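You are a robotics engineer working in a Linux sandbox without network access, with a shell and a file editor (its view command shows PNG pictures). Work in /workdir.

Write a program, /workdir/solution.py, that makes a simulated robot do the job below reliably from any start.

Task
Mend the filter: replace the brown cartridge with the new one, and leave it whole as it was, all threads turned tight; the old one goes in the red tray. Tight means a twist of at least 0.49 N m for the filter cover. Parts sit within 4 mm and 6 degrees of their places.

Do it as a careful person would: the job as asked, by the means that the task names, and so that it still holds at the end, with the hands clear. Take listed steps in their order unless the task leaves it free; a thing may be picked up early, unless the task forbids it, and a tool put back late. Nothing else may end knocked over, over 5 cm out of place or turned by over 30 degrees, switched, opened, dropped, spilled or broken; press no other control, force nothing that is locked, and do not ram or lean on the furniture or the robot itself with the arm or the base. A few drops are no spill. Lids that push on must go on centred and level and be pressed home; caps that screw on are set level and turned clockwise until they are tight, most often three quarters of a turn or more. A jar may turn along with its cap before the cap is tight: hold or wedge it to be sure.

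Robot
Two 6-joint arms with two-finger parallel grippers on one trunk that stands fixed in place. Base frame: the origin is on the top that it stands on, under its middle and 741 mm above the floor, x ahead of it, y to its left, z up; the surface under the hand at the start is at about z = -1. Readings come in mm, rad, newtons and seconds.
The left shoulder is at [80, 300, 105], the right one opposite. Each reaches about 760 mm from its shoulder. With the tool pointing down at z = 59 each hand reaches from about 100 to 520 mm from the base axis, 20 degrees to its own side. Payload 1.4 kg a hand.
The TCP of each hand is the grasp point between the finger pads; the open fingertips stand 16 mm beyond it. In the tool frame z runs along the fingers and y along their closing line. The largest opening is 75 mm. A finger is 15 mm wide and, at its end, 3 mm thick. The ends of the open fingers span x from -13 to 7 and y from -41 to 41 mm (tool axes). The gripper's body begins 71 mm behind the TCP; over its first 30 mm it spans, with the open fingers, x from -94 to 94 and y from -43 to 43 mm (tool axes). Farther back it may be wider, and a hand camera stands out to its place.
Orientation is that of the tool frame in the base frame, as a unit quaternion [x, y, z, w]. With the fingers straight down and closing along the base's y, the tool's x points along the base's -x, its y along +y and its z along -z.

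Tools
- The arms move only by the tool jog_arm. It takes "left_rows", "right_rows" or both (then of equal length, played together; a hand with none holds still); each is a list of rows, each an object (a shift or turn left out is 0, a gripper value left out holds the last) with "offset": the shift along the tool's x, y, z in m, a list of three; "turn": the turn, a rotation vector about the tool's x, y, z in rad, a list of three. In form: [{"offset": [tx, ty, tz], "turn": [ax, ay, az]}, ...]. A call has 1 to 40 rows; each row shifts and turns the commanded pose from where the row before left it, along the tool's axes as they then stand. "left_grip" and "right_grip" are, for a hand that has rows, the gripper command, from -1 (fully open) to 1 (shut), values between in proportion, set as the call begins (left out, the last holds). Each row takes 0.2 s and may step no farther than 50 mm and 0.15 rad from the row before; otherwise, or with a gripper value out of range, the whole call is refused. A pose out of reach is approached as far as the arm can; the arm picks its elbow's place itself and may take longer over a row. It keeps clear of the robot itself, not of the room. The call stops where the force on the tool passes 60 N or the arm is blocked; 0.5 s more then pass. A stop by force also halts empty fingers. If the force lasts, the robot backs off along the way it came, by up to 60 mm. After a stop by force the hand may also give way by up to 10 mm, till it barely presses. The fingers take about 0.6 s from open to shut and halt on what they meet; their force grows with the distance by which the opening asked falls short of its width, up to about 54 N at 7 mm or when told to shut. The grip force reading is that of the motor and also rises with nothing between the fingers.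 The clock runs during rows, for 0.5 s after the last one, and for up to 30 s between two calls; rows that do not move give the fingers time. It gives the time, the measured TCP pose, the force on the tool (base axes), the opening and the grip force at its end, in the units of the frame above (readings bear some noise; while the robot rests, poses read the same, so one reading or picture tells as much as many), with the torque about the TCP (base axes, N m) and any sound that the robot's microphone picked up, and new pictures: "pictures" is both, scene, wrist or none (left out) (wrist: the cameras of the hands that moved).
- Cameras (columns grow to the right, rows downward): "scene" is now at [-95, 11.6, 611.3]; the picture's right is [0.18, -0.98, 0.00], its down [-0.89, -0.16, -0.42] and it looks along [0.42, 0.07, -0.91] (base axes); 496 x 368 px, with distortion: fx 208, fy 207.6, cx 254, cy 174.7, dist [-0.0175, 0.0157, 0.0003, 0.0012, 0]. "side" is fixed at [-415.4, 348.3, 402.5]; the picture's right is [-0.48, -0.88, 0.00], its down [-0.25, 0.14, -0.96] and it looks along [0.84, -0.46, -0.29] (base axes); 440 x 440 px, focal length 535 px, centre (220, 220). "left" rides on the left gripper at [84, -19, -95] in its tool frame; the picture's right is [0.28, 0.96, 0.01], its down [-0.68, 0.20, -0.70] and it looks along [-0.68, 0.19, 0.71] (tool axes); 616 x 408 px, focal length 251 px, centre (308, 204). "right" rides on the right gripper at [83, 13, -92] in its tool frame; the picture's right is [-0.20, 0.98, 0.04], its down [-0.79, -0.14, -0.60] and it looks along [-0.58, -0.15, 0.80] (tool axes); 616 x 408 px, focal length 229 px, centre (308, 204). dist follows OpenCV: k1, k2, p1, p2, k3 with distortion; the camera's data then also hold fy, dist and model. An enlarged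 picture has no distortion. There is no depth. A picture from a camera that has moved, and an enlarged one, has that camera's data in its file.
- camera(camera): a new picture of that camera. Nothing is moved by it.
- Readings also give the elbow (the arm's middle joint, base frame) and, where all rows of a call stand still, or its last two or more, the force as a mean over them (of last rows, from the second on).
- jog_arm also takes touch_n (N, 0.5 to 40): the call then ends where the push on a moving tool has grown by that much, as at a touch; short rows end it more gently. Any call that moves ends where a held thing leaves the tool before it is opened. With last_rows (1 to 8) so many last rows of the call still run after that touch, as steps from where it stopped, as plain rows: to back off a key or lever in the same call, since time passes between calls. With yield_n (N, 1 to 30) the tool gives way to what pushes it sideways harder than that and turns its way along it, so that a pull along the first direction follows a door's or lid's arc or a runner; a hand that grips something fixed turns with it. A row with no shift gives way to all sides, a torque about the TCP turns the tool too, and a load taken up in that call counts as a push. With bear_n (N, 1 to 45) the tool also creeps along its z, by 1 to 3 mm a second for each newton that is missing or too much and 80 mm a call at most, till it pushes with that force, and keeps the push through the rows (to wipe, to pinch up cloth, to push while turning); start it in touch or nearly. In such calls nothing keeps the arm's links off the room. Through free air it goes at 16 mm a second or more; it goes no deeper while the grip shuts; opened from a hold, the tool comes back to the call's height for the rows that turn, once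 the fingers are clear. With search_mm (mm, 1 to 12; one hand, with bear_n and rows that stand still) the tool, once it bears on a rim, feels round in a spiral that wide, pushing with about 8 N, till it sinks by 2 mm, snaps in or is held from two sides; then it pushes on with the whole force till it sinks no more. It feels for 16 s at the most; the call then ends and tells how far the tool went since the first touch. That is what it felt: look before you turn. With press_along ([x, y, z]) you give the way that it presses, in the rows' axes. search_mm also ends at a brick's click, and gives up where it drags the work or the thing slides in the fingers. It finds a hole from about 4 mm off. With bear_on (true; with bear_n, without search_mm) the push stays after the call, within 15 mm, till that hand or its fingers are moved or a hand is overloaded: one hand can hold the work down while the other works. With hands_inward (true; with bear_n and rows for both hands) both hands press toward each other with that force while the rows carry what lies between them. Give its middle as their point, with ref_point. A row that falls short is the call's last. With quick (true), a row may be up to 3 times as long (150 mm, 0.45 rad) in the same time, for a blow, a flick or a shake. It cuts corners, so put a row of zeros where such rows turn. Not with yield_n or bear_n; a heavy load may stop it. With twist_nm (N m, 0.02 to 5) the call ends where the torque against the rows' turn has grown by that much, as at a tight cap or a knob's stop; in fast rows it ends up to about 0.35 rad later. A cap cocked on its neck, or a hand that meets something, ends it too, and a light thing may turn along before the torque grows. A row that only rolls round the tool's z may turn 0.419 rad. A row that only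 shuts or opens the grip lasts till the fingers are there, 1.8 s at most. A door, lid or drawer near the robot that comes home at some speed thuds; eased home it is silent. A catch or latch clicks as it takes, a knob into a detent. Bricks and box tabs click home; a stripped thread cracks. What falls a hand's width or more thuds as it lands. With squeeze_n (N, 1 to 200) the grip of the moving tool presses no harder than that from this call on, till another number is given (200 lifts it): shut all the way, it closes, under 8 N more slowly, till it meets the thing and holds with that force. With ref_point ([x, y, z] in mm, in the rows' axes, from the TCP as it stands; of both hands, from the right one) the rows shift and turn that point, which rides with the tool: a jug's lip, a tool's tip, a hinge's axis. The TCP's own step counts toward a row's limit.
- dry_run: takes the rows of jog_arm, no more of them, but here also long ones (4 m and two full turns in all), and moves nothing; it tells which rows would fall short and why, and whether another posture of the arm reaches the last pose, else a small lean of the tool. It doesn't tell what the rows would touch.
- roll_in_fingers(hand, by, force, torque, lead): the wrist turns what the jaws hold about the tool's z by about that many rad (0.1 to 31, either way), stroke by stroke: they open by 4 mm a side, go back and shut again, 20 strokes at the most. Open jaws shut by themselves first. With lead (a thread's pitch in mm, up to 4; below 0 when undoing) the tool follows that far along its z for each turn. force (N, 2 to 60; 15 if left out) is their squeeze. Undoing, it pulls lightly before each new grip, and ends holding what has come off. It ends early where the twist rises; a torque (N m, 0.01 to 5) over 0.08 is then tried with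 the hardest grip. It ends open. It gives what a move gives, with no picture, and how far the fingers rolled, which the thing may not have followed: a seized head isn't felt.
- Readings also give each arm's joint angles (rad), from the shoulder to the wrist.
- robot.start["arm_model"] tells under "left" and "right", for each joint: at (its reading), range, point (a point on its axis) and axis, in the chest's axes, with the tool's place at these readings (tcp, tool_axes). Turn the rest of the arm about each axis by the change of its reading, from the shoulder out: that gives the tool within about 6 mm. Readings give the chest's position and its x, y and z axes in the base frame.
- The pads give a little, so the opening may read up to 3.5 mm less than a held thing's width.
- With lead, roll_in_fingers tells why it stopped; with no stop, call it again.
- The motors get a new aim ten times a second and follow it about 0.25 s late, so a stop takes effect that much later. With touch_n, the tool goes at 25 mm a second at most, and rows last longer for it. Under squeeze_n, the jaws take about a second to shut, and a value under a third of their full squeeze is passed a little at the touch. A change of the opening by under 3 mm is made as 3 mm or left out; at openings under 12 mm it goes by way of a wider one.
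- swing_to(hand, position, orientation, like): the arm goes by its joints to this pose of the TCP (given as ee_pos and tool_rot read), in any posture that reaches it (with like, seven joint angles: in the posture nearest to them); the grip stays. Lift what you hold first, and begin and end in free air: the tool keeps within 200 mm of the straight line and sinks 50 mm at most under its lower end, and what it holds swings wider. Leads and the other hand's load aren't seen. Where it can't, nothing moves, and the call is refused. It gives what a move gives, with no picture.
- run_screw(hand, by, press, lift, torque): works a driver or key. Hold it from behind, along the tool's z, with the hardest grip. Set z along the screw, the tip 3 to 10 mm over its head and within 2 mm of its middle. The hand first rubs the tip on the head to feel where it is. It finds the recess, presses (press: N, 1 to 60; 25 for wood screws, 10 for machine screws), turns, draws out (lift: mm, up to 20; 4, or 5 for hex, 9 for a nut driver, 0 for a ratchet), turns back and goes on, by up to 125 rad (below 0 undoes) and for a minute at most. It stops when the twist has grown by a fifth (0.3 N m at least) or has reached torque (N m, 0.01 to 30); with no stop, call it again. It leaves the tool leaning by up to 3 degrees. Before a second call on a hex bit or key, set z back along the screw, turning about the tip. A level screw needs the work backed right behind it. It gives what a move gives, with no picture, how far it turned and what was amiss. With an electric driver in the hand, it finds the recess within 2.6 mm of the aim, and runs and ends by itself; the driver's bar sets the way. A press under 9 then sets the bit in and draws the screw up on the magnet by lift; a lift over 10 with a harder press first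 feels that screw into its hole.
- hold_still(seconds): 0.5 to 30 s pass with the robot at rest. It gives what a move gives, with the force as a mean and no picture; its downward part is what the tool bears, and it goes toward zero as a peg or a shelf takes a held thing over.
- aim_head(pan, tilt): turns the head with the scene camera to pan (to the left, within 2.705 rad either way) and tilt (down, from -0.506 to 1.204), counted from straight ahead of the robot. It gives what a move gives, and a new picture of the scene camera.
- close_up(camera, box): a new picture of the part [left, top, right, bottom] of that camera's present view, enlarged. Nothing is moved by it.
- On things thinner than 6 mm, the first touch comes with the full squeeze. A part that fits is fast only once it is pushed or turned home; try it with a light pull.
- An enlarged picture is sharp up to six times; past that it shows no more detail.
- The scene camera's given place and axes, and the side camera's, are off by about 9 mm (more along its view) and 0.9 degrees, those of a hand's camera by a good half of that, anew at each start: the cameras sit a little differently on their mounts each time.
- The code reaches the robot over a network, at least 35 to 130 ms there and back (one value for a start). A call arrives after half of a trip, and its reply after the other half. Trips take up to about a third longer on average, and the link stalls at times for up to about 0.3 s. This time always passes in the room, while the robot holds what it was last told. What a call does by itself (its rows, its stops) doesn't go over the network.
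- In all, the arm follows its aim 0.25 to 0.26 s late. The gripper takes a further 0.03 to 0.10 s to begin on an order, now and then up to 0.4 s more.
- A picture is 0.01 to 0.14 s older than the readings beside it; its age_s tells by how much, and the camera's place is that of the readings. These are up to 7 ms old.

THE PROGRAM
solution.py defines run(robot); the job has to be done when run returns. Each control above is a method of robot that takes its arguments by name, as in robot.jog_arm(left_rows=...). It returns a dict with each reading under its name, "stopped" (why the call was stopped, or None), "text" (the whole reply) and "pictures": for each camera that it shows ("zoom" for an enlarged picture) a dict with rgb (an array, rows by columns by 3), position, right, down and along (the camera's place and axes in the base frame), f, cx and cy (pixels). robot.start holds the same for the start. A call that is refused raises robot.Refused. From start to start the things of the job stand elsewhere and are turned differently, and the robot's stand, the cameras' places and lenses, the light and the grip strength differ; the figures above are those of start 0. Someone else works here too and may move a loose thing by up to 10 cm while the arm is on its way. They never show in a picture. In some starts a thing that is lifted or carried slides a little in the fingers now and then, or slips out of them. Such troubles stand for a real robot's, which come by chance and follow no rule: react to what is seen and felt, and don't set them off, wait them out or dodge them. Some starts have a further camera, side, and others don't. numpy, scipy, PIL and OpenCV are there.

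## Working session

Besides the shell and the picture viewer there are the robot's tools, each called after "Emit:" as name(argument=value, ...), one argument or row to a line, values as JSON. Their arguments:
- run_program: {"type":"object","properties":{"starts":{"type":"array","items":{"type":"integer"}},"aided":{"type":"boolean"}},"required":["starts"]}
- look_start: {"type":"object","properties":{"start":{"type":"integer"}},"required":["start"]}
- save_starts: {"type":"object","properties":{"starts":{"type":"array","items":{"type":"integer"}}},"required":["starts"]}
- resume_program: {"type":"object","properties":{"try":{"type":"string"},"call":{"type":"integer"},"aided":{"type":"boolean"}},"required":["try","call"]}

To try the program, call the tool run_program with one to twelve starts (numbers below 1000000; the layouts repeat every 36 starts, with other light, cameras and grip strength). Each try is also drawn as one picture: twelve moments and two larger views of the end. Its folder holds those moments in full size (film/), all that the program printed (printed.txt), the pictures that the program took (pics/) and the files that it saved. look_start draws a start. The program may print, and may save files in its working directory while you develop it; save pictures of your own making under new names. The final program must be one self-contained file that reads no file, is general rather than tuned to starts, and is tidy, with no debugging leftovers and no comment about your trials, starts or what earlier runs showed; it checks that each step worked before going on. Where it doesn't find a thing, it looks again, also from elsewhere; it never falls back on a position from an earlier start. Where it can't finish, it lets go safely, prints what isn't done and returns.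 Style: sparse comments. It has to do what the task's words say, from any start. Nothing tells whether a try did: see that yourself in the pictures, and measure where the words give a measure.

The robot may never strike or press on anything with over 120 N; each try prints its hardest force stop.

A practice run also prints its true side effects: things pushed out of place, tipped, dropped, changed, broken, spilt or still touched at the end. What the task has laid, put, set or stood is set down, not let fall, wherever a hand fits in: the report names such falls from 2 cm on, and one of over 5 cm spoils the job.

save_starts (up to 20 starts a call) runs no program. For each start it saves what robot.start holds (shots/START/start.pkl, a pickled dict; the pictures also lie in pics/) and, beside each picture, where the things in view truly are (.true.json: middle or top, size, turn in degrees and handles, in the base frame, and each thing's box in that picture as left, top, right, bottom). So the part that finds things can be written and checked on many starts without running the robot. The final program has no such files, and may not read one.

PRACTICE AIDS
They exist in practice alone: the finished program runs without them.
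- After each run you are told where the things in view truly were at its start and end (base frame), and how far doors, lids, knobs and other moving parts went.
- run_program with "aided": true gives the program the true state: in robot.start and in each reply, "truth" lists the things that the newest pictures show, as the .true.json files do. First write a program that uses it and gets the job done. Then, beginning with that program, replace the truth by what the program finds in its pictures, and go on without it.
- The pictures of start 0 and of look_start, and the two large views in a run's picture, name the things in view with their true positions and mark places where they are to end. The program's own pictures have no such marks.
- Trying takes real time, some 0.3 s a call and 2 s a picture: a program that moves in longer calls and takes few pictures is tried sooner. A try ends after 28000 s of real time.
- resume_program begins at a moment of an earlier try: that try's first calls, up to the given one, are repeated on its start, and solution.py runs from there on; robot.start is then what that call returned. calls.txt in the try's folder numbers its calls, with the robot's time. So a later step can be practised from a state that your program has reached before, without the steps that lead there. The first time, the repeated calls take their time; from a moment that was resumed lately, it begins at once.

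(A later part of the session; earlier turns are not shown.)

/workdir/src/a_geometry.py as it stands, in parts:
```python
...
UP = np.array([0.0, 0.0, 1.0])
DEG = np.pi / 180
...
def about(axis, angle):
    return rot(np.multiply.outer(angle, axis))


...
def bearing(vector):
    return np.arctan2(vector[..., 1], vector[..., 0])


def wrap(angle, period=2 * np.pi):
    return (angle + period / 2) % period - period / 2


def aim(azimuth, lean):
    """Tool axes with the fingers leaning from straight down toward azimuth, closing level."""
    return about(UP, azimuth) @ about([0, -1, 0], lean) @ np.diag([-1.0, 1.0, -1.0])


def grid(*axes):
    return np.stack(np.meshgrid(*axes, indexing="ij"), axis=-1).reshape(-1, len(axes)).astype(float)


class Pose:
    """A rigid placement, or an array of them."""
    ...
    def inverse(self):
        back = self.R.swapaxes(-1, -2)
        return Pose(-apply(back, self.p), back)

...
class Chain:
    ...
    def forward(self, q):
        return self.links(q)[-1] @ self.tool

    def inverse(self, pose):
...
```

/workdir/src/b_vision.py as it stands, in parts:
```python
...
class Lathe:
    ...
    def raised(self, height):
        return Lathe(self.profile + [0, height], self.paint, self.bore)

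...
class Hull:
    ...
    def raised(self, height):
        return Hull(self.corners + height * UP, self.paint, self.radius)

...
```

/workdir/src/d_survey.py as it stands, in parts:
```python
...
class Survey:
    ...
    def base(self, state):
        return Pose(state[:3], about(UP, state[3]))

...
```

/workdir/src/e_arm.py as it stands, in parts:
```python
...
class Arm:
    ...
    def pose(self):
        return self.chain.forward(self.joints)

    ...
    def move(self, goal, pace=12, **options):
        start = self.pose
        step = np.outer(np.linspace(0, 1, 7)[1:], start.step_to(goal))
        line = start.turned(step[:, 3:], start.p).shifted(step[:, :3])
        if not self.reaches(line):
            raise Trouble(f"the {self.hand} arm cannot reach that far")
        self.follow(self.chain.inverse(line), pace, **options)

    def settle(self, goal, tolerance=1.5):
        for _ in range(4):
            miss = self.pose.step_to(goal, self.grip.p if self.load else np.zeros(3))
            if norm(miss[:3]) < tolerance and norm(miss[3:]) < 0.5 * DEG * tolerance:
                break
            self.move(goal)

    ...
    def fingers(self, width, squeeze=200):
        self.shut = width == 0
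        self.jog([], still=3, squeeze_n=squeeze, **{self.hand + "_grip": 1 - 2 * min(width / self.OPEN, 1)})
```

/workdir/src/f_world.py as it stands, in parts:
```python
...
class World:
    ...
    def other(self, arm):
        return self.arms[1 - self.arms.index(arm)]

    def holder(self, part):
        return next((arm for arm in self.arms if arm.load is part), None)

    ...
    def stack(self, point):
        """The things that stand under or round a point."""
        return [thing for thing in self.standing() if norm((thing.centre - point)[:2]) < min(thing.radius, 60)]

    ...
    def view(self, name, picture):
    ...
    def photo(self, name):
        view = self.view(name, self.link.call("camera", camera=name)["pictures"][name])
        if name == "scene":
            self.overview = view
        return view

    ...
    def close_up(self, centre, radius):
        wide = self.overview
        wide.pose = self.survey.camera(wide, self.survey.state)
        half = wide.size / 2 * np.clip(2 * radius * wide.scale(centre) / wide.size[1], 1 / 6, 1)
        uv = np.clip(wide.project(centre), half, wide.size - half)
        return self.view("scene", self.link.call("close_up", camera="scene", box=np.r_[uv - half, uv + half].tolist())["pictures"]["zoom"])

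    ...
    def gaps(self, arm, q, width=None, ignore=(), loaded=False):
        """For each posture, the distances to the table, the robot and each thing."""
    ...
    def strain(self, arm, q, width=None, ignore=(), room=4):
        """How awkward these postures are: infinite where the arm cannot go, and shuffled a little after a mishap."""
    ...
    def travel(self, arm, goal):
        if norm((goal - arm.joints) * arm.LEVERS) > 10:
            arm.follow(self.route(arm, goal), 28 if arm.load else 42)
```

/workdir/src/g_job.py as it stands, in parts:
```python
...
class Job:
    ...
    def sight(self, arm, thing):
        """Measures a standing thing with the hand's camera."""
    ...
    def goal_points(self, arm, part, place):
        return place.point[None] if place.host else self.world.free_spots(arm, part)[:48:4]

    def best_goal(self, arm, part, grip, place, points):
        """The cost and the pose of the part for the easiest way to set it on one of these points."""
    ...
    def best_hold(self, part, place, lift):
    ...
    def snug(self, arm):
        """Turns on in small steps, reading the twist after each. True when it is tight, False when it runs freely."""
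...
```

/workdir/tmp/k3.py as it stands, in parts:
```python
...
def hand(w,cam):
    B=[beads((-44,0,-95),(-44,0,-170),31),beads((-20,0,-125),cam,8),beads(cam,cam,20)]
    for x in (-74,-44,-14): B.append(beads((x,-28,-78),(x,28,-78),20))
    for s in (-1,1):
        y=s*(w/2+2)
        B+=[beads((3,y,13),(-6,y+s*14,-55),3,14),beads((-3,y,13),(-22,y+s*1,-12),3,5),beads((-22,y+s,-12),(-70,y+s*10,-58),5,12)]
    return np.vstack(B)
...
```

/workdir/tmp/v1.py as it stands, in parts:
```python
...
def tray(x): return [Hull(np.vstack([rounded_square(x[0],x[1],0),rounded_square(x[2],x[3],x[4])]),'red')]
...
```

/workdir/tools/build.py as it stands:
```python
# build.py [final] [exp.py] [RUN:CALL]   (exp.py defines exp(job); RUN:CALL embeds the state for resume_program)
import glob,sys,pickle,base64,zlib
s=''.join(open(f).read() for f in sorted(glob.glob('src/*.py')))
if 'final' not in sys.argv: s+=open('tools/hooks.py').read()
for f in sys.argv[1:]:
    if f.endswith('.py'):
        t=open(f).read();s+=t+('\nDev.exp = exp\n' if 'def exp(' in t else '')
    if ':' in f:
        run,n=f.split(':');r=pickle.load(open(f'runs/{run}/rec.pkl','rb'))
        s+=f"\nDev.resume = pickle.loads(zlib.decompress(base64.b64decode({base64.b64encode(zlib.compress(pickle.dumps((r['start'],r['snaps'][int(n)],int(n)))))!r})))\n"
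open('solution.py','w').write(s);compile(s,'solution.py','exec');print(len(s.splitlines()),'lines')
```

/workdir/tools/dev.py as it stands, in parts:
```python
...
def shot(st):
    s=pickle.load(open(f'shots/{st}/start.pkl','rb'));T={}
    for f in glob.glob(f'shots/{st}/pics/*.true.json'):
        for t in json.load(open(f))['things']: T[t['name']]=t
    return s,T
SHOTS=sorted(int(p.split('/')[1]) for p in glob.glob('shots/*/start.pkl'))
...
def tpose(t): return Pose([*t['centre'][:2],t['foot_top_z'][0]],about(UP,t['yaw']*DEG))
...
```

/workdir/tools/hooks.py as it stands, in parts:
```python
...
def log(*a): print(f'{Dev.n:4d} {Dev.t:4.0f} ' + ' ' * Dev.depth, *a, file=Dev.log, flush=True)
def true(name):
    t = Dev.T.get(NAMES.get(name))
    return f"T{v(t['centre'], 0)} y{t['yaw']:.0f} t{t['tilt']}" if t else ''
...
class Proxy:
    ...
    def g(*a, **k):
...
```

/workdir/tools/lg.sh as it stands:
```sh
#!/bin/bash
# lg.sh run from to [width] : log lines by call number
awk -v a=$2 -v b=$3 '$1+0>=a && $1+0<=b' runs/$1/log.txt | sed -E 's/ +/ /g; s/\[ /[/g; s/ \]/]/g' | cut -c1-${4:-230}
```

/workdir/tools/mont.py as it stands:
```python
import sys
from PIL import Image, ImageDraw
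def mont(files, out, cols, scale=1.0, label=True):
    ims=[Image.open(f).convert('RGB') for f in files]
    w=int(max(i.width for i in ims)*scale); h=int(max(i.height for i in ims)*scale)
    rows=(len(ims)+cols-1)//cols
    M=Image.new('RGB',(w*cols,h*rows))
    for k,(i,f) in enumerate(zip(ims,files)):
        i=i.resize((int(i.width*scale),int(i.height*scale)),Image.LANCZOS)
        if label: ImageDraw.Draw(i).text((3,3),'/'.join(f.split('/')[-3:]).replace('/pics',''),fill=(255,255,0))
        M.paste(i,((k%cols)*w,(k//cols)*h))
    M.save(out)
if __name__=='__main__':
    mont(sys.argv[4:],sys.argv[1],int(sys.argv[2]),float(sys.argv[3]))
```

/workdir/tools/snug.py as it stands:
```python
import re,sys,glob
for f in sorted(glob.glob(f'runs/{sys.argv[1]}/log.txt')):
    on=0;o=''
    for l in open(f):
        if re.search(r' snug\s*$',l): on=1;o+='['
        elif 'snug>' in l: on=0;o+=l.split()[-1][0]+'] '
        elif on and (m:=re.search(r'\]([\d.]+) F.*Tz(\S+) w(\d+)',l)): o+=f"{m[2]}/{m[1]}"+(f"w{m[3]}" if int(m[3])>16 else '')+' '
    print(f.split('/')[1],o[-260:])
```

```bash
cd /workdir; python3 - <<'E'
s=open('tools/snug.py').read().replace("r' snug\\s*$'","r' snug( left| right)?\\s*$'");open('tools/snug.py','w').write(s)
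E
python3 tools/snug.py '017*' | cut -c1-300; for d in runs/017*; do echo $d; grep -A8 " peel [lr]" $d/log.txt | grep -E "MOVED|follow|peel>" | head -5 | sed -E 's/ +/ /g' | cut -c1-150; tail -1 $d/log.txt | cut -c1-200; done
```

```text
017_start0 [0.59/1.4 0.83/2.2 0.79/1.8 0.77/2.1 0.95/2.0 1.21/3.2 T] 
017_start37 0.16/0.7 0.23/0.7 F] [0.22/0.7 0.17/0.3 F] [0.19/1.1 0.17/1.2 F] [0.46/0.5w60 0.48/0.4w60 0.53/0.5w60 0.53/1.1w60 0.6/1.0w60 0.66/1.3w60 0.69/1.2w60 0.72/1.3w60 0.74/1.8w60 0.77/2.0w60 0.83/2.0w60 0.85/2.0w60 0.84/2.0w60 0.84/2.4w60 0.84/2.4w60 1.49/2.8w60 T] 
017_start39 [0.95/1.8w17 1.27/3.3w17 T] 
017_start42 [0.34/1.5 0.7/2.7 0.83/3.4 1.18/4.1 1.25/4.6 T] 
017_start45 [1.7/6.0w25 T] 
017_start47 
017_start48 [0.37/1.4 0.7/2.3 0.69/2.6 0.75/2.2 0.79/2.3 0.83/2.5 0.87/2.8 0.86/2.6 0.85/2.6 0.82/2.4 1.08/3.2 1.33/3.8 T] 
017_start49 [0.62/1.7 0.99/2.9 1.25/3.6 T] 
017_start51 [0.17/0.8 0.19/0.5 F] [1.19/1.9w17 1.66/3.3w17 T] 
017_start53 
017_start55 [0.64/1.2w60 1.73/2.5w60 T] 
runs/017_start0
 213 409 follow> r[310 -37 171] az61 ln37 e[-1.1 -0.2 -0.3]0.2 F[-5 -2 -4] Tz0.0 w17 B[310 -31 151] T[306 -29 152] y-59 t12 
 214 410 follow> r[311 -36 183] az61 ln37 e[-0.5 0.5 1.2]0.1 F[-5 -2 -4] Tz-0.02 w17 B[311 -30 163] T[307 -28 164] y-59 t12 
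 215 412 follow> r[307 -33 190] az45 ln35 e[-0.4 0.1 0.5]0.3 F[-2 -4 -4] Tz-0.01 w17 B[310 -30 170] T[305 -27 170] y-59 t0 
 217 412 peel> stayed/came 0.93 0.93 T[306 -27 81] y-59 t0 
 218 414 follow> r[308 -32 203] az45 ln36 e[0.3 0.4 0.7]0.2 F[-1 -4 -4] Tz0.02 w17 B[311 -30 183] T[306 -26 183] y-59 t0 
 537  890  END | cover T[306 -27 110] y-45 t0 | guide plug T[306 -25 148] y-1 t0 | old cartridge T[215 206 65] y-14 t0 | new cartridge T[307 -26 81] y-55 t0 | red tray T[215 205 16] y-73 t0 | leaflet 
runs/017_start37
 215 412 !! MOVED brown cartridge [334 109 80] -> [341 105 83] tilt 9
 215 412 follow> r[347 94 163] az72 ln37 e[12.5 -5.6 -3.8]3.1 F[-5 -6 -5] Tz-0.02 w17 B[346 97 143] T[349 101 148] y-89 t9 
 216 413 !! MOVED brown cartridge [341 105 83] -> [337 108 98] tilt 9
 216 413 follow> r[345 95 178] az72 ln37 e[10.4 -4.6 1.5]2.7 F[-2 -6 -6] Tz-0.02 w17 B[344 98 159] T[345 103 163] y-89 t9 
 217 415 !! MOVED brown cartridge [337 108 98] -> [333 106 94] tilt 1
 654 1066  END | cover T[334 109 109] y-29 t0 | guide plug T[336 110 146] y-73 t0 | old cartridge T[253 314 64] y-28 t0 | new cartridge T[335 109 80] y-40 t0 | red tray T[252 315 15] y-109 t0 | leafle
runs/017_start39
 215 435 !! MOVED brown cartridge [285 -56 75] -> [290 -59 78] tilt 7
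 215 435 follow> r[289 -71 163] az60 ln46 e[8.9 -5.4 -2.0]3.4 F[-3 -2 -5] Tz-0.03 w17 B[291 -66 144] T[296 -63 144] y-101 t8 
 216 436 !! MOVED brown cartridge [290 -59 78] -> [288 -58 88] tilt 7
 216 436 follow> r[287 -69 173] az61 ln46 e[6.9 -3.8 -2.1]2.5 F[-2 -2 -4] Tz-0.06 w17 B[289 -64 154] T[293 -62 154] y-101 t9 
 217 439 !! MOVED brown cartridge [288 -58 88] -> [285 -60 90] tilt 3
 521  936  END | cover T[285 -56 104] y-45 t0 | guide plug T[285 -56 143] y-61 t2 | old cartridge T[287 159 59] y-91 t0 | new cartridge T[286 -55 75] y-65 t0 | red tray T[287 156 10] y-66 t0 | leaflet
runs/017_start42
 218 424 follow> r[315 -123 164] az53 ln37 e[0.7 0.2 0.0]0.6 F[-4 -0 -3] Tz-0.07 w16 B[316 -117 146] T[312 -123 147] y-101 t12 
 219 425 follow> r[315 -123 173] az54 ln37 e[0.7 0.5 -0.4]0.2 F[-4 -1 -3] Tz-0.02 w16 B[316 -117 155] T[312 -122 156] y-101 t12 
 220 428 follow> r[312 -119 181] az38 ln35 e[0.5 -0.3 -0.3]0.4 F[2 -0 -3] Tz0.06 w16 B[315 -117 163] T[310 -121 163] y-101 t0 
 222 428 peel> stayed/came 0.87 0.83 T[310 -121 76] y-101 t0 
 223 429 follow> r[312 -120 194] az37 ln35 e[0.3 -0.9 -0.9]0.3 F[-3 -2 -4] Tz0.07 w16 B[314 -118 175] T[310 -122 176] y-101 t0 
 519  897  END | cover T[311 -122 105] y-62 t0 | guide plug T[313 -122 143] y-108 t1 | old cartridge T[343 104 60] y-78 t0 | new cartridge T[313 -121 76] y176 t0 | red tray T[341 101 11] y-130 t0 | le
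runs/017_start45
 211 400 follow> r[375 -97 165] az54 ln37 e[-0.3 -0.7 -0.1]0.4 F[-6 -1 -4] Tz0.0 w17 B[375 -93 146] T[369 -97 150] y-87 t12 
 212 401 follow> r[376 -96 174] az54 ln37 e[0.4 0.3 -0.5]0.2 F[-6 -1 -4] Tz0.02 w17 B[376 -92 156] T[369 -96 160] y-87 t12 
 213 403 follow> r[372 -93 181] az38 ln35 e[0.1 -1.0 -1.7]0.3 F[0 -1 -4] Tz-0.02 w17 B[375 -92 162] T[368 -95 165] y-86 t0 
 215 403 peel> stayed/came 0.72 0.66 T[369 -95 79] y-86 t0 
 216 405 follow> r[373 -93 196] az38 ln35 e[0.8 -0.6 0.3]0.1 F[-4 -2 -4] Tz-0.01 w17 B[376 -92 177] T[368 -95 180] y-86 t0 
 546  929  END | cover T[369 -95 107] y-47 t0 | guide plug T[369 -95 146] y-94 t1 | old cartridge T[295 182 63] y-48 t0 | new cartridge T[370 -94 79] y-142 t0 | red tray T[290 185 14] y-71 t0 | leafle
runs/017_start47
   7    8  END | cover T[383 -165 111] y-81 t0 | guide plug T[383 -165 148] y-81 t0 | old cartridge T[383 -165 82] y-81 t0 | new cartridge T[238 -348 62] y139 t0 | red tray T[213 103 17] y-73 t0 | lea
runs/017_start48
 219 423 follow> r[334 -42 166] az53 ln37 e[2.0 -0.2 0.8]0.3 F[4 2 3] Tz0.04 w16 B[335 -36 146] T[328 -34 149] y-101 t12 
 220 424 follow> r[333 -43 176] az53 ln37 e[1.0 -0.7 0.2]0.3 F[-0 -1 -4] Tz0.03 w16 B[334 -36 155] T[327 -35 159] y-101 t12 
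 221 427 follow> r[328 -36 184] az38 ln36 e[-0.7 1.0 0.7]0.5 F[-1 -3 -2] Tz-0.01 w16 B[331 -34 163] T[324 -32 167] y-99 t0 
 223 427 peel> stayed/came 0.93 0.91 T[324 -33 78] y-100 t0 
 224 429 follow> r[329 -37 197] az37 ln35 e[0.3 -0.0 0.8]0.2 F[-2 -4 -4] Tz0.08 w16 B[332 -35 176] T[325 -33 180] y-100 t0 
 535  913  END | cover T[324 -34 107] y-45 t0 | guide plug T[325 -34 147] y-2 t0 | old cartridge T[232 182 62] y-62 t0 | new cartridge T[326 -34 78] y-176 t0 | red tray T[228 180 13] y-59 t0 | leaflet
runs/017_start49
 227 426 follow> r[324 -69 166] az52 ln38 e[0.2 -0.8 0.7]0.5 F[3 3 3] Tz-0.04 w16 B[324 -62 147] T[322 -57 149] y-97 t12 
 228 428 follow> r[323 -69 175] az53 ln37 e[-1.1 -0.7 -0.2]0.3 F[-4 -4 -4] Tz-0.11 w16 B[323 -62 156] T[320 -58 158] y-97 t12 
 229 430 follow> r[319 -63 184] az37 ln36 e[-1.5 0.8 0.7]0.4 F[-1 -4 -5] Tz0.0 w16 B[322 -60 165] T[319 -55 166] y-95 t0 
 231 430 peel> stayed/came 0.98 0.89 T[322 -56 77] y-97 t0 
 232 432 follow> r[320 -64 196] az37 ln36 e[-0.6 -0.5 -0.0]0.2 F[-4 -2 -5] Tz0.01 w16 B[323 -61 177] T[320 -56 179] y-96 t0 
 567  937  END | cover T[322 -57 106] y-43 t0 | guide plug T[321 -56 144] y-88 t3 | old cartridge T[247 230 61] y-60 t0 | new cartridge T[322 -55 77] y-48 t0 | red tray T[244 232 12] y-122 t0 | leafle
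runs/017_start51
 219 457 !! MOVED brown cartridge [318 -78 74] -> [312 -81 76] tilt 7
 219 457 follow> l[299 -85 163] az-41 ln35 e[-8.6 -7.0 -1.5]3.3 F[-4 6 -5] Tz-0.05 w17 B[304 -86 145] T[304 -88 142] y-101 t8 
 220 458 follow> l[300 -84 167] az-40 ln35 e[-7.7 -6.5 -8.2]2.9 F[-5 6 -8] Tz-0.01 w17 B[304 -85 148] T[306 -87 145] y-101 t9 
 221 460 !! MOVED brown cartridge [313 -81 79] -> [317 -74 84] tilt 2
 221 460 follow> l[312 -72 173] az-52 ln33 e[1.2 2.9 -10.0]1.9 F[-0 -0 -5] Tz0.02 w17 B[315 -74 154] T[318 -75 151] y-100 t2 
 555  998  END | cover T[318 -78 102] y-47 t0 | guide plug T[318 -79 143] y-106 t0 | old cartridge T[231 101 58] y-76 t0 | new cartridge T[319 -78 74] y148 t0 | red tray T[233 104 9] y-121 t0 | leafle
runs/017_start53
 216 406 !! MOVED brown cartridge [370 84 75] -> [376 79 78] tilt 9
 216 406 follow> r[392 64 159] az56 ln36 e[8.8 -9.2 -2.8]3.0 F[6 6 3] Tz-0.02 w17 B[392 70 140] T[384 71 144] y-94 t10 
 217 408 !! MOVED brown cartridge [376 79 78] -> [372 81 90] tilt 8
 217 408 follow> r[390 66 170] az57 ln36 e[7.1 -7.1 -1.0]2.5 F[-5 -7 -5] Tz-0.03 w17 B[390 72 151] T[380 74 156] y-93 t10 
 218 410 !! MOVED brown cartridge [372 81 90] -> [368 79 95] tilt 2
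 345  476  END | cover T[161 39 74] y121 t0 | guide plug T[338 -310 6] y-151 t0 | old cartridge T[383 -209 20] y-42 t90 | new cartridge T[321 -106 55] y44 t0 | red tray T[331 338 10] y-89 t0 | leaflet
runs/017_start55
 223 442 !! MOVED brown cartridge [251 -58 78] -> [244 -61 81] tilt 8
 223 442 follow> l[231 -60 165] az-56 ln35 e[-11.5 -5.8 -1.1]3.1 F[1 -5 5] Tz-0.02 w17 B[237 -63 147] T[236 -66 146] y-125 t8 
 224 444 !! MOVED brown cartridge [244 -61 81] -> [246 -59 88] tilt 8
 224 444 follow> l[233 -59 173] az-56 ln35 e[-9.9 -4.1 -3.6]2.8 F[-2 -1 -4] Tz-0.05 w17 B[239 -62 155] T[238 -64 154] y-124 t9 
 225 446 !! MOVED brown cartridge [246 -59 88] -> [250 -55 98] tilt 1
 565  958  END | cover T[251 -56 107] y-49 t0 | guide plug T[251 -56 147] y-146 t0 | old cartridge T[366 209 62] y-72 t0 | new cartridge T[251 -57 78] y-155 t0 | red tray T[358 212 13] y-170 t0 | leaf
```

```bash
cd /workdir && for s in 37 39 51 55; do echo == $s; grep -A32 " peel [lr]" runs/017_start$s/log.txt | sed -n '6,32p' | awk '/ put /{exit} {print}' | sed -E 's/ +/ /g' | cut -c1-150; done
```

```text
== 37
 217 415 !! MOVED brown cartridge [337 108 98] -> [333 106 94] tilt 1
 217 415 follow> r[332 101 177] az61 ln34 e[1.4 -0.6 -7.2]1.5 F[5 7 3] Tz-0.01 w17 B[333 103 158] T[333 108 160] y-87 t2 
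 220 419 !! MOVED brown cartridge [333 106 94] -> [333 107 80] tilt 0
 220 419 follow> r[330 101 163] az60 ln36 e[-0.5 -1.2 2.2]0.4 F[6 6 4] Tz0.04 w17 B[331 102 143] T[332 108 146] y-87 t0 
 221 421 !! MOVED brown cartridge [333 107 80] -> [327 112 83] tilt 9
 221 421 follow> r[314 109 166] az47 ln37 e[-11.2 4.5 -1.1]3.5 F[1 6 1] Tz0.04 w17 B[318 110 147] T[316 117 149] y-86 t11 
 222 423 !! MOVED brown cartridge [327 112 83] -> [333 110 80] tilt 0
 222 423 follow> r[328 105 176] az42 ln38 e[2.8 0.5 -0.9]0.3 F[-3 -6 -4] Tz-0.01 w17 B[333 105 157] T[334 111 161] y-88 t14 
 223 425 follow> r[334 103 187] az60 ln36 e[3.9 1.5 2.4]0.6 F[-5 -6 -6] Tz-0.02 w17 B[336 106 167] T[336 111 172] y-88 t1 
 225 425 peel> stayed/came 0.86 0.80 T[333 110 80] y-88 t0 
 226 427 follow> r[331 103 198] az60 ln36 e[0.8 1.2 1.1]0.4 F[-4 -8 -5] Tz0.09 w17 B[333 105 179] T[332 111 184] y-87 t1 
== 39
 217 439 !! MOVED brown cartridge [288 -58 88] -> [285 -60 90] tilt 3
 217 439 follow> r[276 -63 178] az53 ln45 e[-0.7 -1.1 -5.3]0.7 F[2 0 -4] Tz0.0 w17 B[280 -60 159] T[282 -56 157] y-99 t1 
 220 442 !! MOVED brown cartridge [285 -60 90] -> [285 -57 76] tilt 1
 220 442 follow> r[276 -62 162] az52 ln46 e[0.2 0.5 3.3]0.5 F[3 2 4] Tz0.0 w17 B[281 -58 143] T[284 -55 143] y-99 t2 
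 221 445 follow> r[274 -57 167] az39 ln48 e[2.3 1.7 1.9]0.9 F[1 1 2] Tz0.04 w17 B[282 -56 149] T[285 -52 147] y-100 t14 
 222 446 follow> r[274 -56 178] az40 ln48 e[2.2 2.7 2.3]1.0 F[-1 -2 -3] Tz-0.04 w17 B[282 -55 160] T[284 -52 158] y-100 t14 
 223 449 follow> r[277 -59 185] az52 ln46 e[0.6 3.2 2.0]0.9 F[-4 -2 -3] Tz-0.04 w17 B[281 -56 166] T[283 -52 165] y-99 t2 
 225 449 peel> stayed/came 0.88 0.77 T[286 -57 75] y-99 t0 
 226 451 follow> r[277 -61 197] az53 ln46 e[0.7 1.0 0.5]0.4 F[-3 -1 -4] Tz-0.1 w17 B[281 -58 177] T[283 -54 177] y-99 t2 
== 51
 221 460 follow> l[312 -72 173] az-52 ln33 e[1.2 2.9 -10.0]1.9 F[-0 -0 -5] Tz0.02 w17 B[315 -74 154] T[318 -75 151] y-100 t2 
 224 463 !! MOVED brown cartridge [316 -74 84] -> [317 -75 74] tilt 2
 224 463 follow> l[310 -71 163] az-53 ln34 e[-1.2 4.0 4.0]0.7 F[5 -7 4] Tz0.02 w17 B[313 -73 144] T[316 -74 141] y-100 t1 
 225 466 follow> l[316 -71 168] az-72 ln37 e[0.4 -0.3 2.6]0.3 F[1 -1 2] Tz0.02 w17 B[315 -77 150] T[319 -76 149] y-99 t15 
 226 468 follow> l[318 -73 177] az-72 ln38 e[1.7 -1.9 1.3]0.5 F[-5 4 -4] Tz-0.11 w17 B[317 -79 159] T[320 -78 157] y-99 t15 
 227 470 follow> l[312 -77 185] az-54 ln35 e[0.5 -2.2 2.0]0.6 F[-4 7 -4] Tz0.0 w17 B[314 -80 166] T[317 -80 164] y-100 t1 
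 229 470 peel> stayed/came 0.79 0.54 T[316 -78 74] y-99 t0 
 230 472 follow> l[312 -75 196] az-53 ln35 e[1.1 -0.3 0.7]0.3 F[-4 7 -6] Tz-0.08 w17 B[315 -78 178] T[318 -79 176] y-100 t1 
== 55
 225 446 !! MOVED brown cartridge [246 -59 88] -> [250 -55 98] tilt 1
 225 446 follow> l[248 -51 182] az-67 ln34 e[0.5 1.9 -2.2]0.7 F[-3 4 -3] Tz0.02 w17 B[251 -54 164] T[251 -57 164] y-123 t1 
 228 448 !! MOVED brown cartridge [249 -55 98] -> [251 -57 78] tilt 1
 228 448 follow> l[249 -53 163] az-67 ln35 e[1.2 -0.1 2.4]0.4 F[3 -5 5] Tz0.01 w17 B[252 -57 145] T[252 -59 144] y-123 t1 
 229 452 !! MOVED brown cartridge [251 -57 78] -> [258 -54 81] tilt 8
 229 452 follow> l[266 -45 166] az-82 ln36 e[13.0 5.2 -2.0]3.4 F[-3 4 -4] Tz0.05 w17 B[266 -50 147] T[268 -52 147] y-121 t11 
 230 453 !! MOVED brown cartridge [258 -54 81] -> [251 -56 78] tilt 0
 230 453 follow> l[254 -51 179] az-87 ln37 e[1.2 -0.8 0.8]0.3 F[-3 6 -4] Tz0.02 w17 B[253 -57 160] T[254 -59 161] y-123 t14 
 231 456 follow> l[247 -54 180] az-69 ln34 e[-0.3 -1.8 -4.8]0.8 F[4 -4 3] Tz-0.02 w17 B[250 -58 161] T[250 -61 160] y-124 t1 
 234 458 follow> l[248 -54 166] az-68 ln35 e[0.4 -1.2 5.7]0.7 F[3 -4 6] Tz-0.04 w17 B[251 -58 148] T[251 -60 147] y-124 t0 
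 235 462 follow> l[242 -60 170] az-46 ln39 e[1.7 -4.5 2.3]1.1 F[1 -4 6] Tz-0.04 w17 B[250 -62 153] T[250 -65 151] y-122 t16 
 236 463 follow> l[240 -56 179] az-45 ln38 e[-0.7 -0.4 1.6]0.1 F[0 4 -4] Tz-0.05 w17 B[248 -58 162] T[248 -60 160] y-122 t16 
 237 466 follow> l[249 -52 184] az-68 ln35 e[1.5 0.7 -0.5]0.3 F[-4 5 -4] Tz-0.02 w17 B[252 -56 166] T[252 -58 166] y-123 t1 
 239 466 peel> stayed/came 0.91 0.80 T[252 -57 78] y-125 t0 
 240 468 follow> l[248 -52 199] az-68 ln35 e[0.9 0.6 1.1]0.3 F[-3 6 -4] Tz-0.02 w17 B[251 -56 180] T[251 -58 180] y-123 t1 
```

```bash
cd /workdir && cat tmp/p1.py | cut -c1-240; echo ------; cat tmp/p2.py | cut -c1-240; grep -n "peel [lr]" runs/017*/log.txt | cut -c1-100
```

```text
exec(open('tools/dev.py').read())
class R: Refused=KeyError
for st in SHOTS:
    s,T=shot(st);r=R();r.start=s;J=Job(r);w=J.world
    for th,n in ((w.cover,'filter cover'),(w.plug,'yellow guide plug'),(w.old,'brown cartridge'),(w.new,'cartridge'),(w.tray,'red tray')): th.pose=tpose(T[n])
    w.leaflet.pose=tpose(T['leaflet'])@Pose(R=about(UP,np.pi/2));w.survey.state[:4]=[*w.cover.pose.p[:2],w.tray.pose.p[2],w.cover.pose.yaw];w.base.pose=w.survey.base(w.survey.state)
    def setq(a,q):
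        P=a.chain.forward(q);w.link.readings[a.hand+'_ee_pos']=P.p;w.link.readings[a.hand+'_tool_rot']=Rotation.from_matrix(P.R).as_quat()
    out=[]
    for a in w.arms:
        P=Pose(a.pose.p+38*UP,aim(0.0,15*DEG));out.append(f'{a.slack(a.joints):.2f} {a.slack(a.chain.inverse(P)):.2f}');setq(a,a.chain.inverse(P));t=time.time();g0=w.gaps(a,a.joints[None]).min();rt=w.route(a,a.rest);out.append(f"{g0:.0f}->{
    w.overview=w.view('scene',s['pictures']['scene'])
    for a in w.arms:
        out.append(''.join('-' if w.viewpoint(a,w.base.pose.p,195,0,room) is None else 'v' for room in (40,32,24)))
    t=time.time()
    for k in range(4):
        a,hold,width,ang=J.best_stroke(1);out.append(f"{a.hand[0]}{ang/DEG:.0f}/{180-hold.tilt/DEG:.0f}{'L' if width>20 else ''}");w.cover.pose=w.cover.pose.turned(ang*UP,w.cover.pose.p)
    out.append(f'{time.time()-t:.1f}s');t=time.time()
    for part,place,lift in ((w.cover,J.aside,145),(w.plug,J.aside,35),(w.old,J.homes[w.old],60),(w.new,J.homes[w.new],35),(w.plug,J.homes[w.plug],35),(w.cover,J.homes[w.cover],35)):
        c=J.best_hold(part,place,lift)
        if c is None: out.append(part.name+' NONE');part.pose=Pose(place.point);continue
        a,hold,width=c
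        cost,goal=J.best_goal(a,part,hold.inverse(),place,J.goal_points(a,part,place));part.pose=goal
        out.append(f"{part.name[:3]} {a.hand[0]}{180-hold.tilt/DEG:.0f}{'L' if width==59.5 else ''} c{cost:.0f}"+(f" {goal.p[:2].astype(int)}" if not place.host else ''))
    print(st,' | '.join(out),f'{time.time()-t:.1f}s')
------
exec(open('tools/dev.py').read())
class R: Refused=KeyError
for st in SHOTS:
    s,T=shot(st);r=R();r.start=s;J=Job(r);w=J.world
    for th,n in ((w.cover,'filter cover'),(w.plug,'yellow guide plug'),(w.old,'brown cartridge'),(w.new,'cartridge'),(w.tray,'red tray')): th.pose=tpose(T[n])
    w.leaflet.pose=tpose(T['leaflet'])@Pose(R=about(UP,np.pi/2));w.survey.state[:4]=[*w.cover.pose.p[:2],w.tray.pose.p[2],w.cover.pose.yaw];w.base.pose=w.survey.base(w.survey.state)
    def setq(a,q):
        P=a.chain.forward(q);w.link.readings[a.hand+'_ee_pos']=P.p;w.link.readings[a.hand+'_tool_rot']=Rotation.from_matrix(P.R).as_quat()
    for a in w.arms: setq(a,a.rest)
    w.overview=w.view('scene',s['pictures']['scene'])
    a,hold,width=J.best_hold(w.cover,J.aside,145);w.cover.pose=J.best_goal(a,w.cover,hold.inverse(),J.aside,J.goal_points(a,w.cover,J.aside))[1]
    out=[]
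    for h in w.arms:
        o=w.other(h);ax=w.old.pose.p
        az,lean,z=grid(np.arange(0,360,15)*DEG,np.array([55,65,75,85])*DEG,[85,100]).T
        tools=Pose(ax+z[:,None]*UP,aim(az,lean))
        cost=sum(w.strain(h,h.chain.inverse(p),75,w.stack(ax)) for p in (tools,backed(tools)))+30*np.cos(az-o.heading(ax))+((lean-75*DEG)/(5*DEG))**2+(z-85)/3
        k=cost.argmin();setq(h,h.chain.inverse(tools[k]));w.link.readings[h.hand+'_gripper_width']=75
        best=[]
        for hold in w.plug.holds:
            t=w.plug.pose@spins(360,15)@hold
            c=sum(w.strain(o,o.chain.inverse(p),50,w.stack(ax)) for p in (t,backed(t),t.raised(35)));j=c.argmin()
            best.append((c[j],w.gaps(o,o.chain.inverse(t[j])[None],50)[0,1]+15,bearing(t[j].axis)/DEG,180-hold.tilt/DEG))
        b=min(best)
        out.append(f"hold {h.hand[0]} c{cost[k]:.0f} az{wrap(az[k])/DEG:.0f} ln{lean[k]/DEG:.0f} z{z[k]:.0f}; plug c{b[0]:.0f} gap{b[1]:.0f} az{b[2]:.0f} ln{b[3]:.0f}".ljust(62));setq(h,h.rest)
    print(st,' | '.join(out))
runs/017_start0/log.txt:273: 212  406    peel right old cartridge
runs/017_start37/log.txt:274: 214  409    peel right old cartridge
runs/017_start39/log.txt:272: 214  431    peel right old cartridge
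runs/017_start42/log.txt:278: 217  421    peel right old cartridge
runs/017_start45/log.txt:273: 210  397    peel right old cartridge
runs/017_start48/log.txt:278: 218  420    peel right old cartridge
runs/017_start49/log.txt:290: 226  423    peel right old cartridge
runs/017_start51/log.txt:278: 218  454    peel left old cartridge
runs/017_start53/log.txt:276: 215  404    peel right old cartridge
runs/017_start55/log.txt:282: 222  439    peel left old cartridge
```

```bash
cd /workdir && cat > tools/offline.py <<'E'
exec(open('tools/dev.py').read())
class R: Refused=KeyError
def setup(st):
    s,T=shot(st);r=R();r.start=s;J=Job(r);w=J.world
    for th,n in ((w.cover,'filter cover'),(w.plug,'yellow guide plug'),(w.old,'brown cartridge'),(w.new,'cartridge'),(w.tray,'red tray')): th.pose=tpose(T[n]);th.lost=False
    w.leaflet.pose=tpose(T['leaflet'])@Pose(R=about(UP,np.pi/2));w.survey.state[:4]=[*w.cover.pose.p[:2],w.tray.pose.p[2],w.cover.pose.yaw];w.base.pose=w.survey.base(w.survey.state)
    for a in w.arms: setq(w,a,a.rest)
    w.overview=w.view('scene',s['pictures']['scene'])
    return J,w
def setq(w,a,q,width=None):
    P=a.chain.forward(q);w.link.readings[a.hand+'_ee_pos']=P.p;w.link.readings[a.hand+'_tool_rot']=Rotation.from_matrix(P.R).as_quat()
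    if width: w.link.readings[a.hand+'_gripper_width']=width
E
cat > tmp/p2.py <<'E'
exec(open('tools/offline.py').read())
for st in SHOTS:
    J,w=setup(st)
    a,hold,width=J.best_hold(w.cover,J.aside,145);w.cover.pose=J.best_goal(a,w.cover,hold.inverse(),J.aside,J.goal_points(a,w.cover,J.aside))[1]
    a,hold,width=J.best_hold(w.plug,J.aside,45);h=w.other(a);ax=w.old.pose.p;out=[f"plug {a.hand[0]} az{bearing((w.plug.pose@hold).axis)/DEG:.0f}"]
    for H in (0,22,45):
        setq(w,a,a.chain.inverse((w.plug.pose@hold).raised(H)),17)
        az,lean,z=grid(np.arange(0,360,10)*DEG,np.array([65,75,85,95])*DEG,[30+H,45+H,60+H,80+H,95+H]).T
        tools=Pose(ax+z[:,None]*UP,aim(az,lean))@Pose([0,0,-4])
        cost=sum(w.strain(h,h.chain.inverse(p),75,w.stack(ax),-5) for p in (tools,tools@Pose([0,0,-55])))
        k=cost.argmin();g=w.gaps(h,h.chain.inverse(tools[k])[None],75,w.stack(ax))[0]
        out.append(f"H{H} c{cost[k]:.0f} az{wrap(az[k])/DEG:.0f} ln{lean[k]/DEG:.0f} z{z[k]-H:.0f} tab{g[0]:.0f} arm{g[1]+15:.0f} th{g[3:].min():.0f}".ljust(50) if np.isfinite(cost[k]) else '-'.ljust(50))
    print(st,' | '.join(out))
E
python3 tmp/p2.py | cut -c1-200
```

```text
0 plug r az47 | H0 c82 az-100 ln75 z95 tab31 arm21 th22            | H22 c58 az-100 ln75 z95 tab53 arm21 th22           | H45 c28 az-90 ln85 z95 tab55 arm29 th29           
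1 plug r az62 | H0 c133 az-10 ln85 z95 tab6 arm11 th41             | H22 c70 az-30 ln75 z60 tab15 arm17 th38            | H45 c36 az-30 ln75 z45 tab23 arm24 th38           
2 plug l az-41 | H0 c61 az90 ln75 z80 tab24 arm17 th26              | H22 c32 az80 ln85 z95 tab40 arm23 th33             | H45 c11 az70 ln95 z95 tab45 arm33 th54            
3 plug l az-54 | H0 c88 az70 ln75 z80 tab15 arm13 th24              | H22 c37 az70 ln85 z95 tab31 arm25 th33             | H45 c22 az70 ln85 z80 tab39 arm30 th41            
4 plug r az37 | H0 c61 az-90 ln85 z95 tab12 arm26 th47             | H22 c27 az-90 ln85 z95 tab34 arm26 th47            | H45 c16 az-90 ln95 z95 tab38 arm34 th47           
5 plug r az42 | H0 c74 az-100 ln75 z95 tab29 arm20 th39            | H22 c44 az-100 ln75 z95 tab51 arm20 th39           | H45 c20 az-70 ln95 z95 tab33 arm34 th59           
6 plug r az34 | H0 c94 az-40 ln85 z95 tab15 arm11 th73             | H22 c50 az-70 ln95 z95 tab19 arm30 th49            | H45 c20 az-40 ln85 z60 tab25 arm32 th83           
7 plug l az-51 | H0 c84 az60 ln85 z95 tab12 arm17 th42              | H22 c42 az70 ln85 z95 tab34 arm23 th26             | H45 c24 az60 ln85 z60 tab22 arm33 th46            
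8 plug l az-45 | H0 c97 az60 ln85 z95 tab16 arm14 th17              | H22 c51 az60 ln75 z60 tab24 arm17 th46             | H45 c22 az60 ln75 z45 tab32 arm27 th54            
9 plug r az34 | H0 c55 az-90 ln85 z95 tab16 arm25 th48             | H22 c32 az-90 ln85 z80 tab23 arm30 th48            | H45 c11 az-90 ln95 z95 tab42 arm34 th48           
10 plug l az-54 | H0 c66 az90 ln75 z95 tab35 arm21 th39              | H22 c52 az80 ln85 z95 tab36 arm28 th33             | H45 c27 az20 ln85 z60 tab24 arm32 th29            
11 plug r az24 | H0 c61 az-100 ln85 z95 tab12 arm25 th57            | H22 c28 az-100 ln85 z95 tab34 arm25 th68           | H45 c12 az-90 ln95 z95 tab39 arm34 th75           
12 plug r az50 | H0 c63 az-100 ln75 z95 tab38 arm22 th28            | H22 c46 az-100 ln75 z80 tab45 arm25 th28           | H45 c19 az-20 ln85 z60 tab28 arm31 th49           
13 plug l az-51 | H0 c131 az80 ln75 z95 tab35 arm13 th2              | H22 c85 az70 ln85 z95 tab35 arm23 th6              | H45 c34 az70 ln85 z95 tab58 arm23 th28            
15 plug l az-55 | H0 c89 az70 ln75 z80 tab13 arm15 th22              | H22 c42 az70 ln85 z95 tab29 arm24 th22             | H45 c28 az70 ln85 z80 tab37 arm30 th22            
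16 plug l az-59 | H0 c124 az10 ln85 z95 tab14 arm12 th19             | H22 c83 az10 ln85 z80 tab21 arm19 th19             | H45 c51 az10 ln75 z30 tab15 arm29 th18            
17 plug l az-30 | H0 c78 az40 ln85 z95 tab21 arm12 th46              | H22 c41 az40 ln95 z95 tab25 arm25 th47             | H45 c16 az40 ln95 z80 tab33 arm33 th47            
18 plug l az-35 | H0 c67 az100 ln75 z95 tab30 arm15 th56             | H22 c40 az90 ln85 z95 tab31 arm25 th45             | H45 c27 az90 ln85 z95 tab54 arm25 th51            
19 plug l az-64 | H0 c74 az90 ln75 z95 tab30 arm22 th39              | H22 c53 az80 ln75 z80 tab37 arm24 th21             | H45 c35 az80 ln85 z80 tab38 arm36 th25            
```

```bash
cd /workdir && cat > tmp/e1.py <<'E'

def exp(job):
    w = job.world; arm = w.holder(w.plug); h = w.other(arm); c = w.old; start = arm.pose
    arm.shut = True
    azimuth, lean, z = grid(np.arange(0, 360, 10) * DEG, np.array([75, 80, 85]) * DEG, [80, 90, 100]).T
    tools = Pose(c.pose.p, aim(azimuth, lean)).raised(z) @ Pose([0, 0, -4])
    ways = tools @ Pose([0, 0, -60])
    cost = sum(w.strain(h, h.chain.inverse(p), 75, w.stack(c.centre), -5) for p in (tools, ways))
    k = cost.argmin()
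    log('cost', cost[k], azimuth[k] / DEG, lean[k] / DEG, z[k], w.gaps(h, h.chain.inverse(tools[k])[None], 75, w.stack(c.centre))[0])
    h.fingers(75)
    w.travel(h, h.chain.inverse(ways[k]))
    job.sight(h, c)
    h.settle(ways[k], 2)
    h.move(tools[k]); h.settle(tools[k], 2)
    h.fingers(0, 200)
    w.photo('scene'); w.close_up(c.centre + 50 * UP, 150); w.photo(h.hand); w.photo(arm.hand)
    hs = h.pose
    for F in (0, 2, 4, 6, 8, 11, 14, 18, 22):
        h.move(hs.raised(-1), free=False, push=F)
        arm.move(start.raised(3), free=False, push=-F)
        log('F', F, true('old cartridge'), true('guide plug'))
        if arm.pose.p[2] - start.p[2] - (h.pose.p[2] - hs.p[2]) > 8: break
    w.close_up(c.centre + 50 * UP, 150)
E
python3 tools/build.py tmp/e1.py 017_start53:215
```

```text
1855 lines
```

Emit:
resume_program(
  try="017_start53",
  call=215,
  aided=true,
)

```text
start 53: the program ran to its end; ended at 432 s after 27 calls; force stops 0; side effects: wr cartridge old is still touched; wr guide is still touched; picture: runs/018_start53/film.png
truly, at the start (base frame, mm): cartridge middle [321.0, -106.0, 55.0], turned 44.0 degrees; yellow guide plug middle [370.0, 84.0, 141.0], turned -90.0 degrees; filter cover middle [370.0, 84.0, 104.0], turned -90.0 degrees; brown cartridge middle [370.0, 84.0, 75.0], turned -90.0 degrees; scrap top [331.0, 338.0, -3.0], turned -89.0 degrees; red tray middle [331.0, 338.0, 10.0], turned -89.0 degrees; leaflet middle [595.0, 165.0, 125.0], turned -91.0 degrees
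truly, at the end (base frame, mm): cartridge middle [321.0, -106.0, 55.0], turned 44.0 degrees; yellow guide plug middle [391.0, 109.0, 204.0], turned -91.0 degrees; filter cover middle [161.0, 39.0, 74.0], turned 121.0 degrees; brown cartridge middle [369.0, 83.0, 75.0], turned -90.0 degrees; scrap top [331.0, 338.0, -3.0], turned -89.0 degrees; leaflet middle [595.0, 165.0, 125.0], turned -91.0 degrees; red tray middle [331.0, 338.0, 10.0], turned -89.0 degrees
```

```bash
cd /workdir && tools/lg.sh 018_start53 0 999 170 | grep -v " F [0-9]"; ls runs/018_start53/pics | grep png | tail -8; python3 tools/mont.py tmp/a.png 3 0.9 $(ls runs/018_start53/pics/*.png | tail -5)
```

```text
 216 404 cost 101.42580040999748 300.0 85.0 100.0 [22. -2.3 184.3 88.5 131.6 59.9 131.1 209.5]
 218 406 fingers> l 75 -> 74.6 force 0.0 at[300.9 299.6 302.1] 
 218 406 route> 5 legs, least gap 8 
 219 412 follow> l[349 132 117] az-60 ln85 e[-0.4 -1.6 -0.2]0.4 F[-1 -0 4] Tz0.07 w75 
 220 412 match> filter left NO q0.37 L50 d[-0.8 -0.9 -1.6][-0.1 0.3 -0.0] at[381.0 77.8 11.9] y89 t0.3 
 220 412 match> old cartridge left ok q0.96 L194 d[3.4 0.6 -0.0][0.5 0.3 -0.0] at[385.1 79.2 74.1] y90 t0.6 T[370 84 75] y-91 t0 
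 221 415 follow> l[380 82 113] az-60 ln85 e[-0.1 -0.2 0.9]0.1 F[-4 3 2] Tz-0.09 w75 
 222 417 fingers> l 0 -> 54.4 force 53.8 at[381.0 81.8 112.9] 
 227 418 follow> l[382 82 113] az-60 ln85 e[0.5 -0.2 1.0]0.2 F[-4 2 4] Tz-0.04 w54 
 229 420 follow> r[379 75 157] az45 ln35 e[-0.8 -0.8 -3.8]0.4 F[-6 -6 -1] Tz-0.06 w17 B[381 79 137] T[371 81 142] y-92 t1 
 230 421 follow> l[381 81 112] az-59 ln85 e[0.2 -0.4 0.2]0.3 F[1 1 1] Tz-0.04 w54 
 231 422 follow> r[379 75 157] az45 ln35 e[-0.4 -1.4 -3.3]0.5 F[-4 -4 -1] Tz-0.06 w17 B[381 78 138] T[371 81 141] y-92 t1 
 232 423 follow> l[381 81 111] az-60 ln85 e[-0.1 -0.4 -0.5]0.3 F[6 -2 1] Tz0.08 w54 
 233 424 follow> r[379 75 160] az45 ln35 e[-0.2 -1.2 -0.6]0.3 F[-4 -3 -5] Tz-0.12 w17 B[381 79 141] T[371 81 143] y-92 t1 
 234 425 follow> l[380 82 112] az-59 ln85 e[-0.5 -0.1 0.2]0.2 F[2 -1 6] Tz0.1 w54 
 235 426 follow> r[379 75 160] az45 ln35 e[-0.3 -1.1 -0.4]0.2 F[-0 0 -3] Tz0.02 w17 B[381 79 141] T[370 81 143] y-91 t1 
 236 427 follow> l[380 82 111] az-59 ln85 e[-0.8 0.2 -1.2]0.5 F[0 0 6] Tz-0.02 w54 
 237 428 follow> r[380 75 161] az45 ln35 e[0.1 -1.2 0.0]0.1 F[-2 -2 -5] Tz0.08 w17 B[382 79 141] T[370 81 143] y-91 t1 
 238 429 follow> l[382 81 109] az-60 ln84 e[0.5 -0.4 -2.7]0.6 F[-5 1 12] Tz0.08 w54 
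 239 430 follow> r[381 74 162] az44 ln35 e[1.2 -1.8 1.0]0.4 F[4 2 -1] Tz0.02 w17 B[383 78 142] T[371 81 143] y-92 t0 
 240 431 follow> l[379 82 106] az-59 ln84 e[-1.6 0.5 -5.8]0.9 F[4 -0 12] Tz0.01 w54 
 241 432 follow> r[399 98 219] az46 ln48 e[19.2 22.2 58.5]13.2 F[0 -1 -2] Tz-0.01 w17 B[404 105 201] T[391 109 204] y-91 t13 
 242 432 END | cover T[161 39 74] y121 t0 | guide plug T[391 109 204] y-91 t13 | old cartridge T[369 83 75] y-90 t0 | new cartridge T[321 -106 55] y44 t0 | red tray T[331
255_scene.png
259_left.png
262_scene.png
263_zoom.png
264_left.png
265_right.png
281_zoom.png
```

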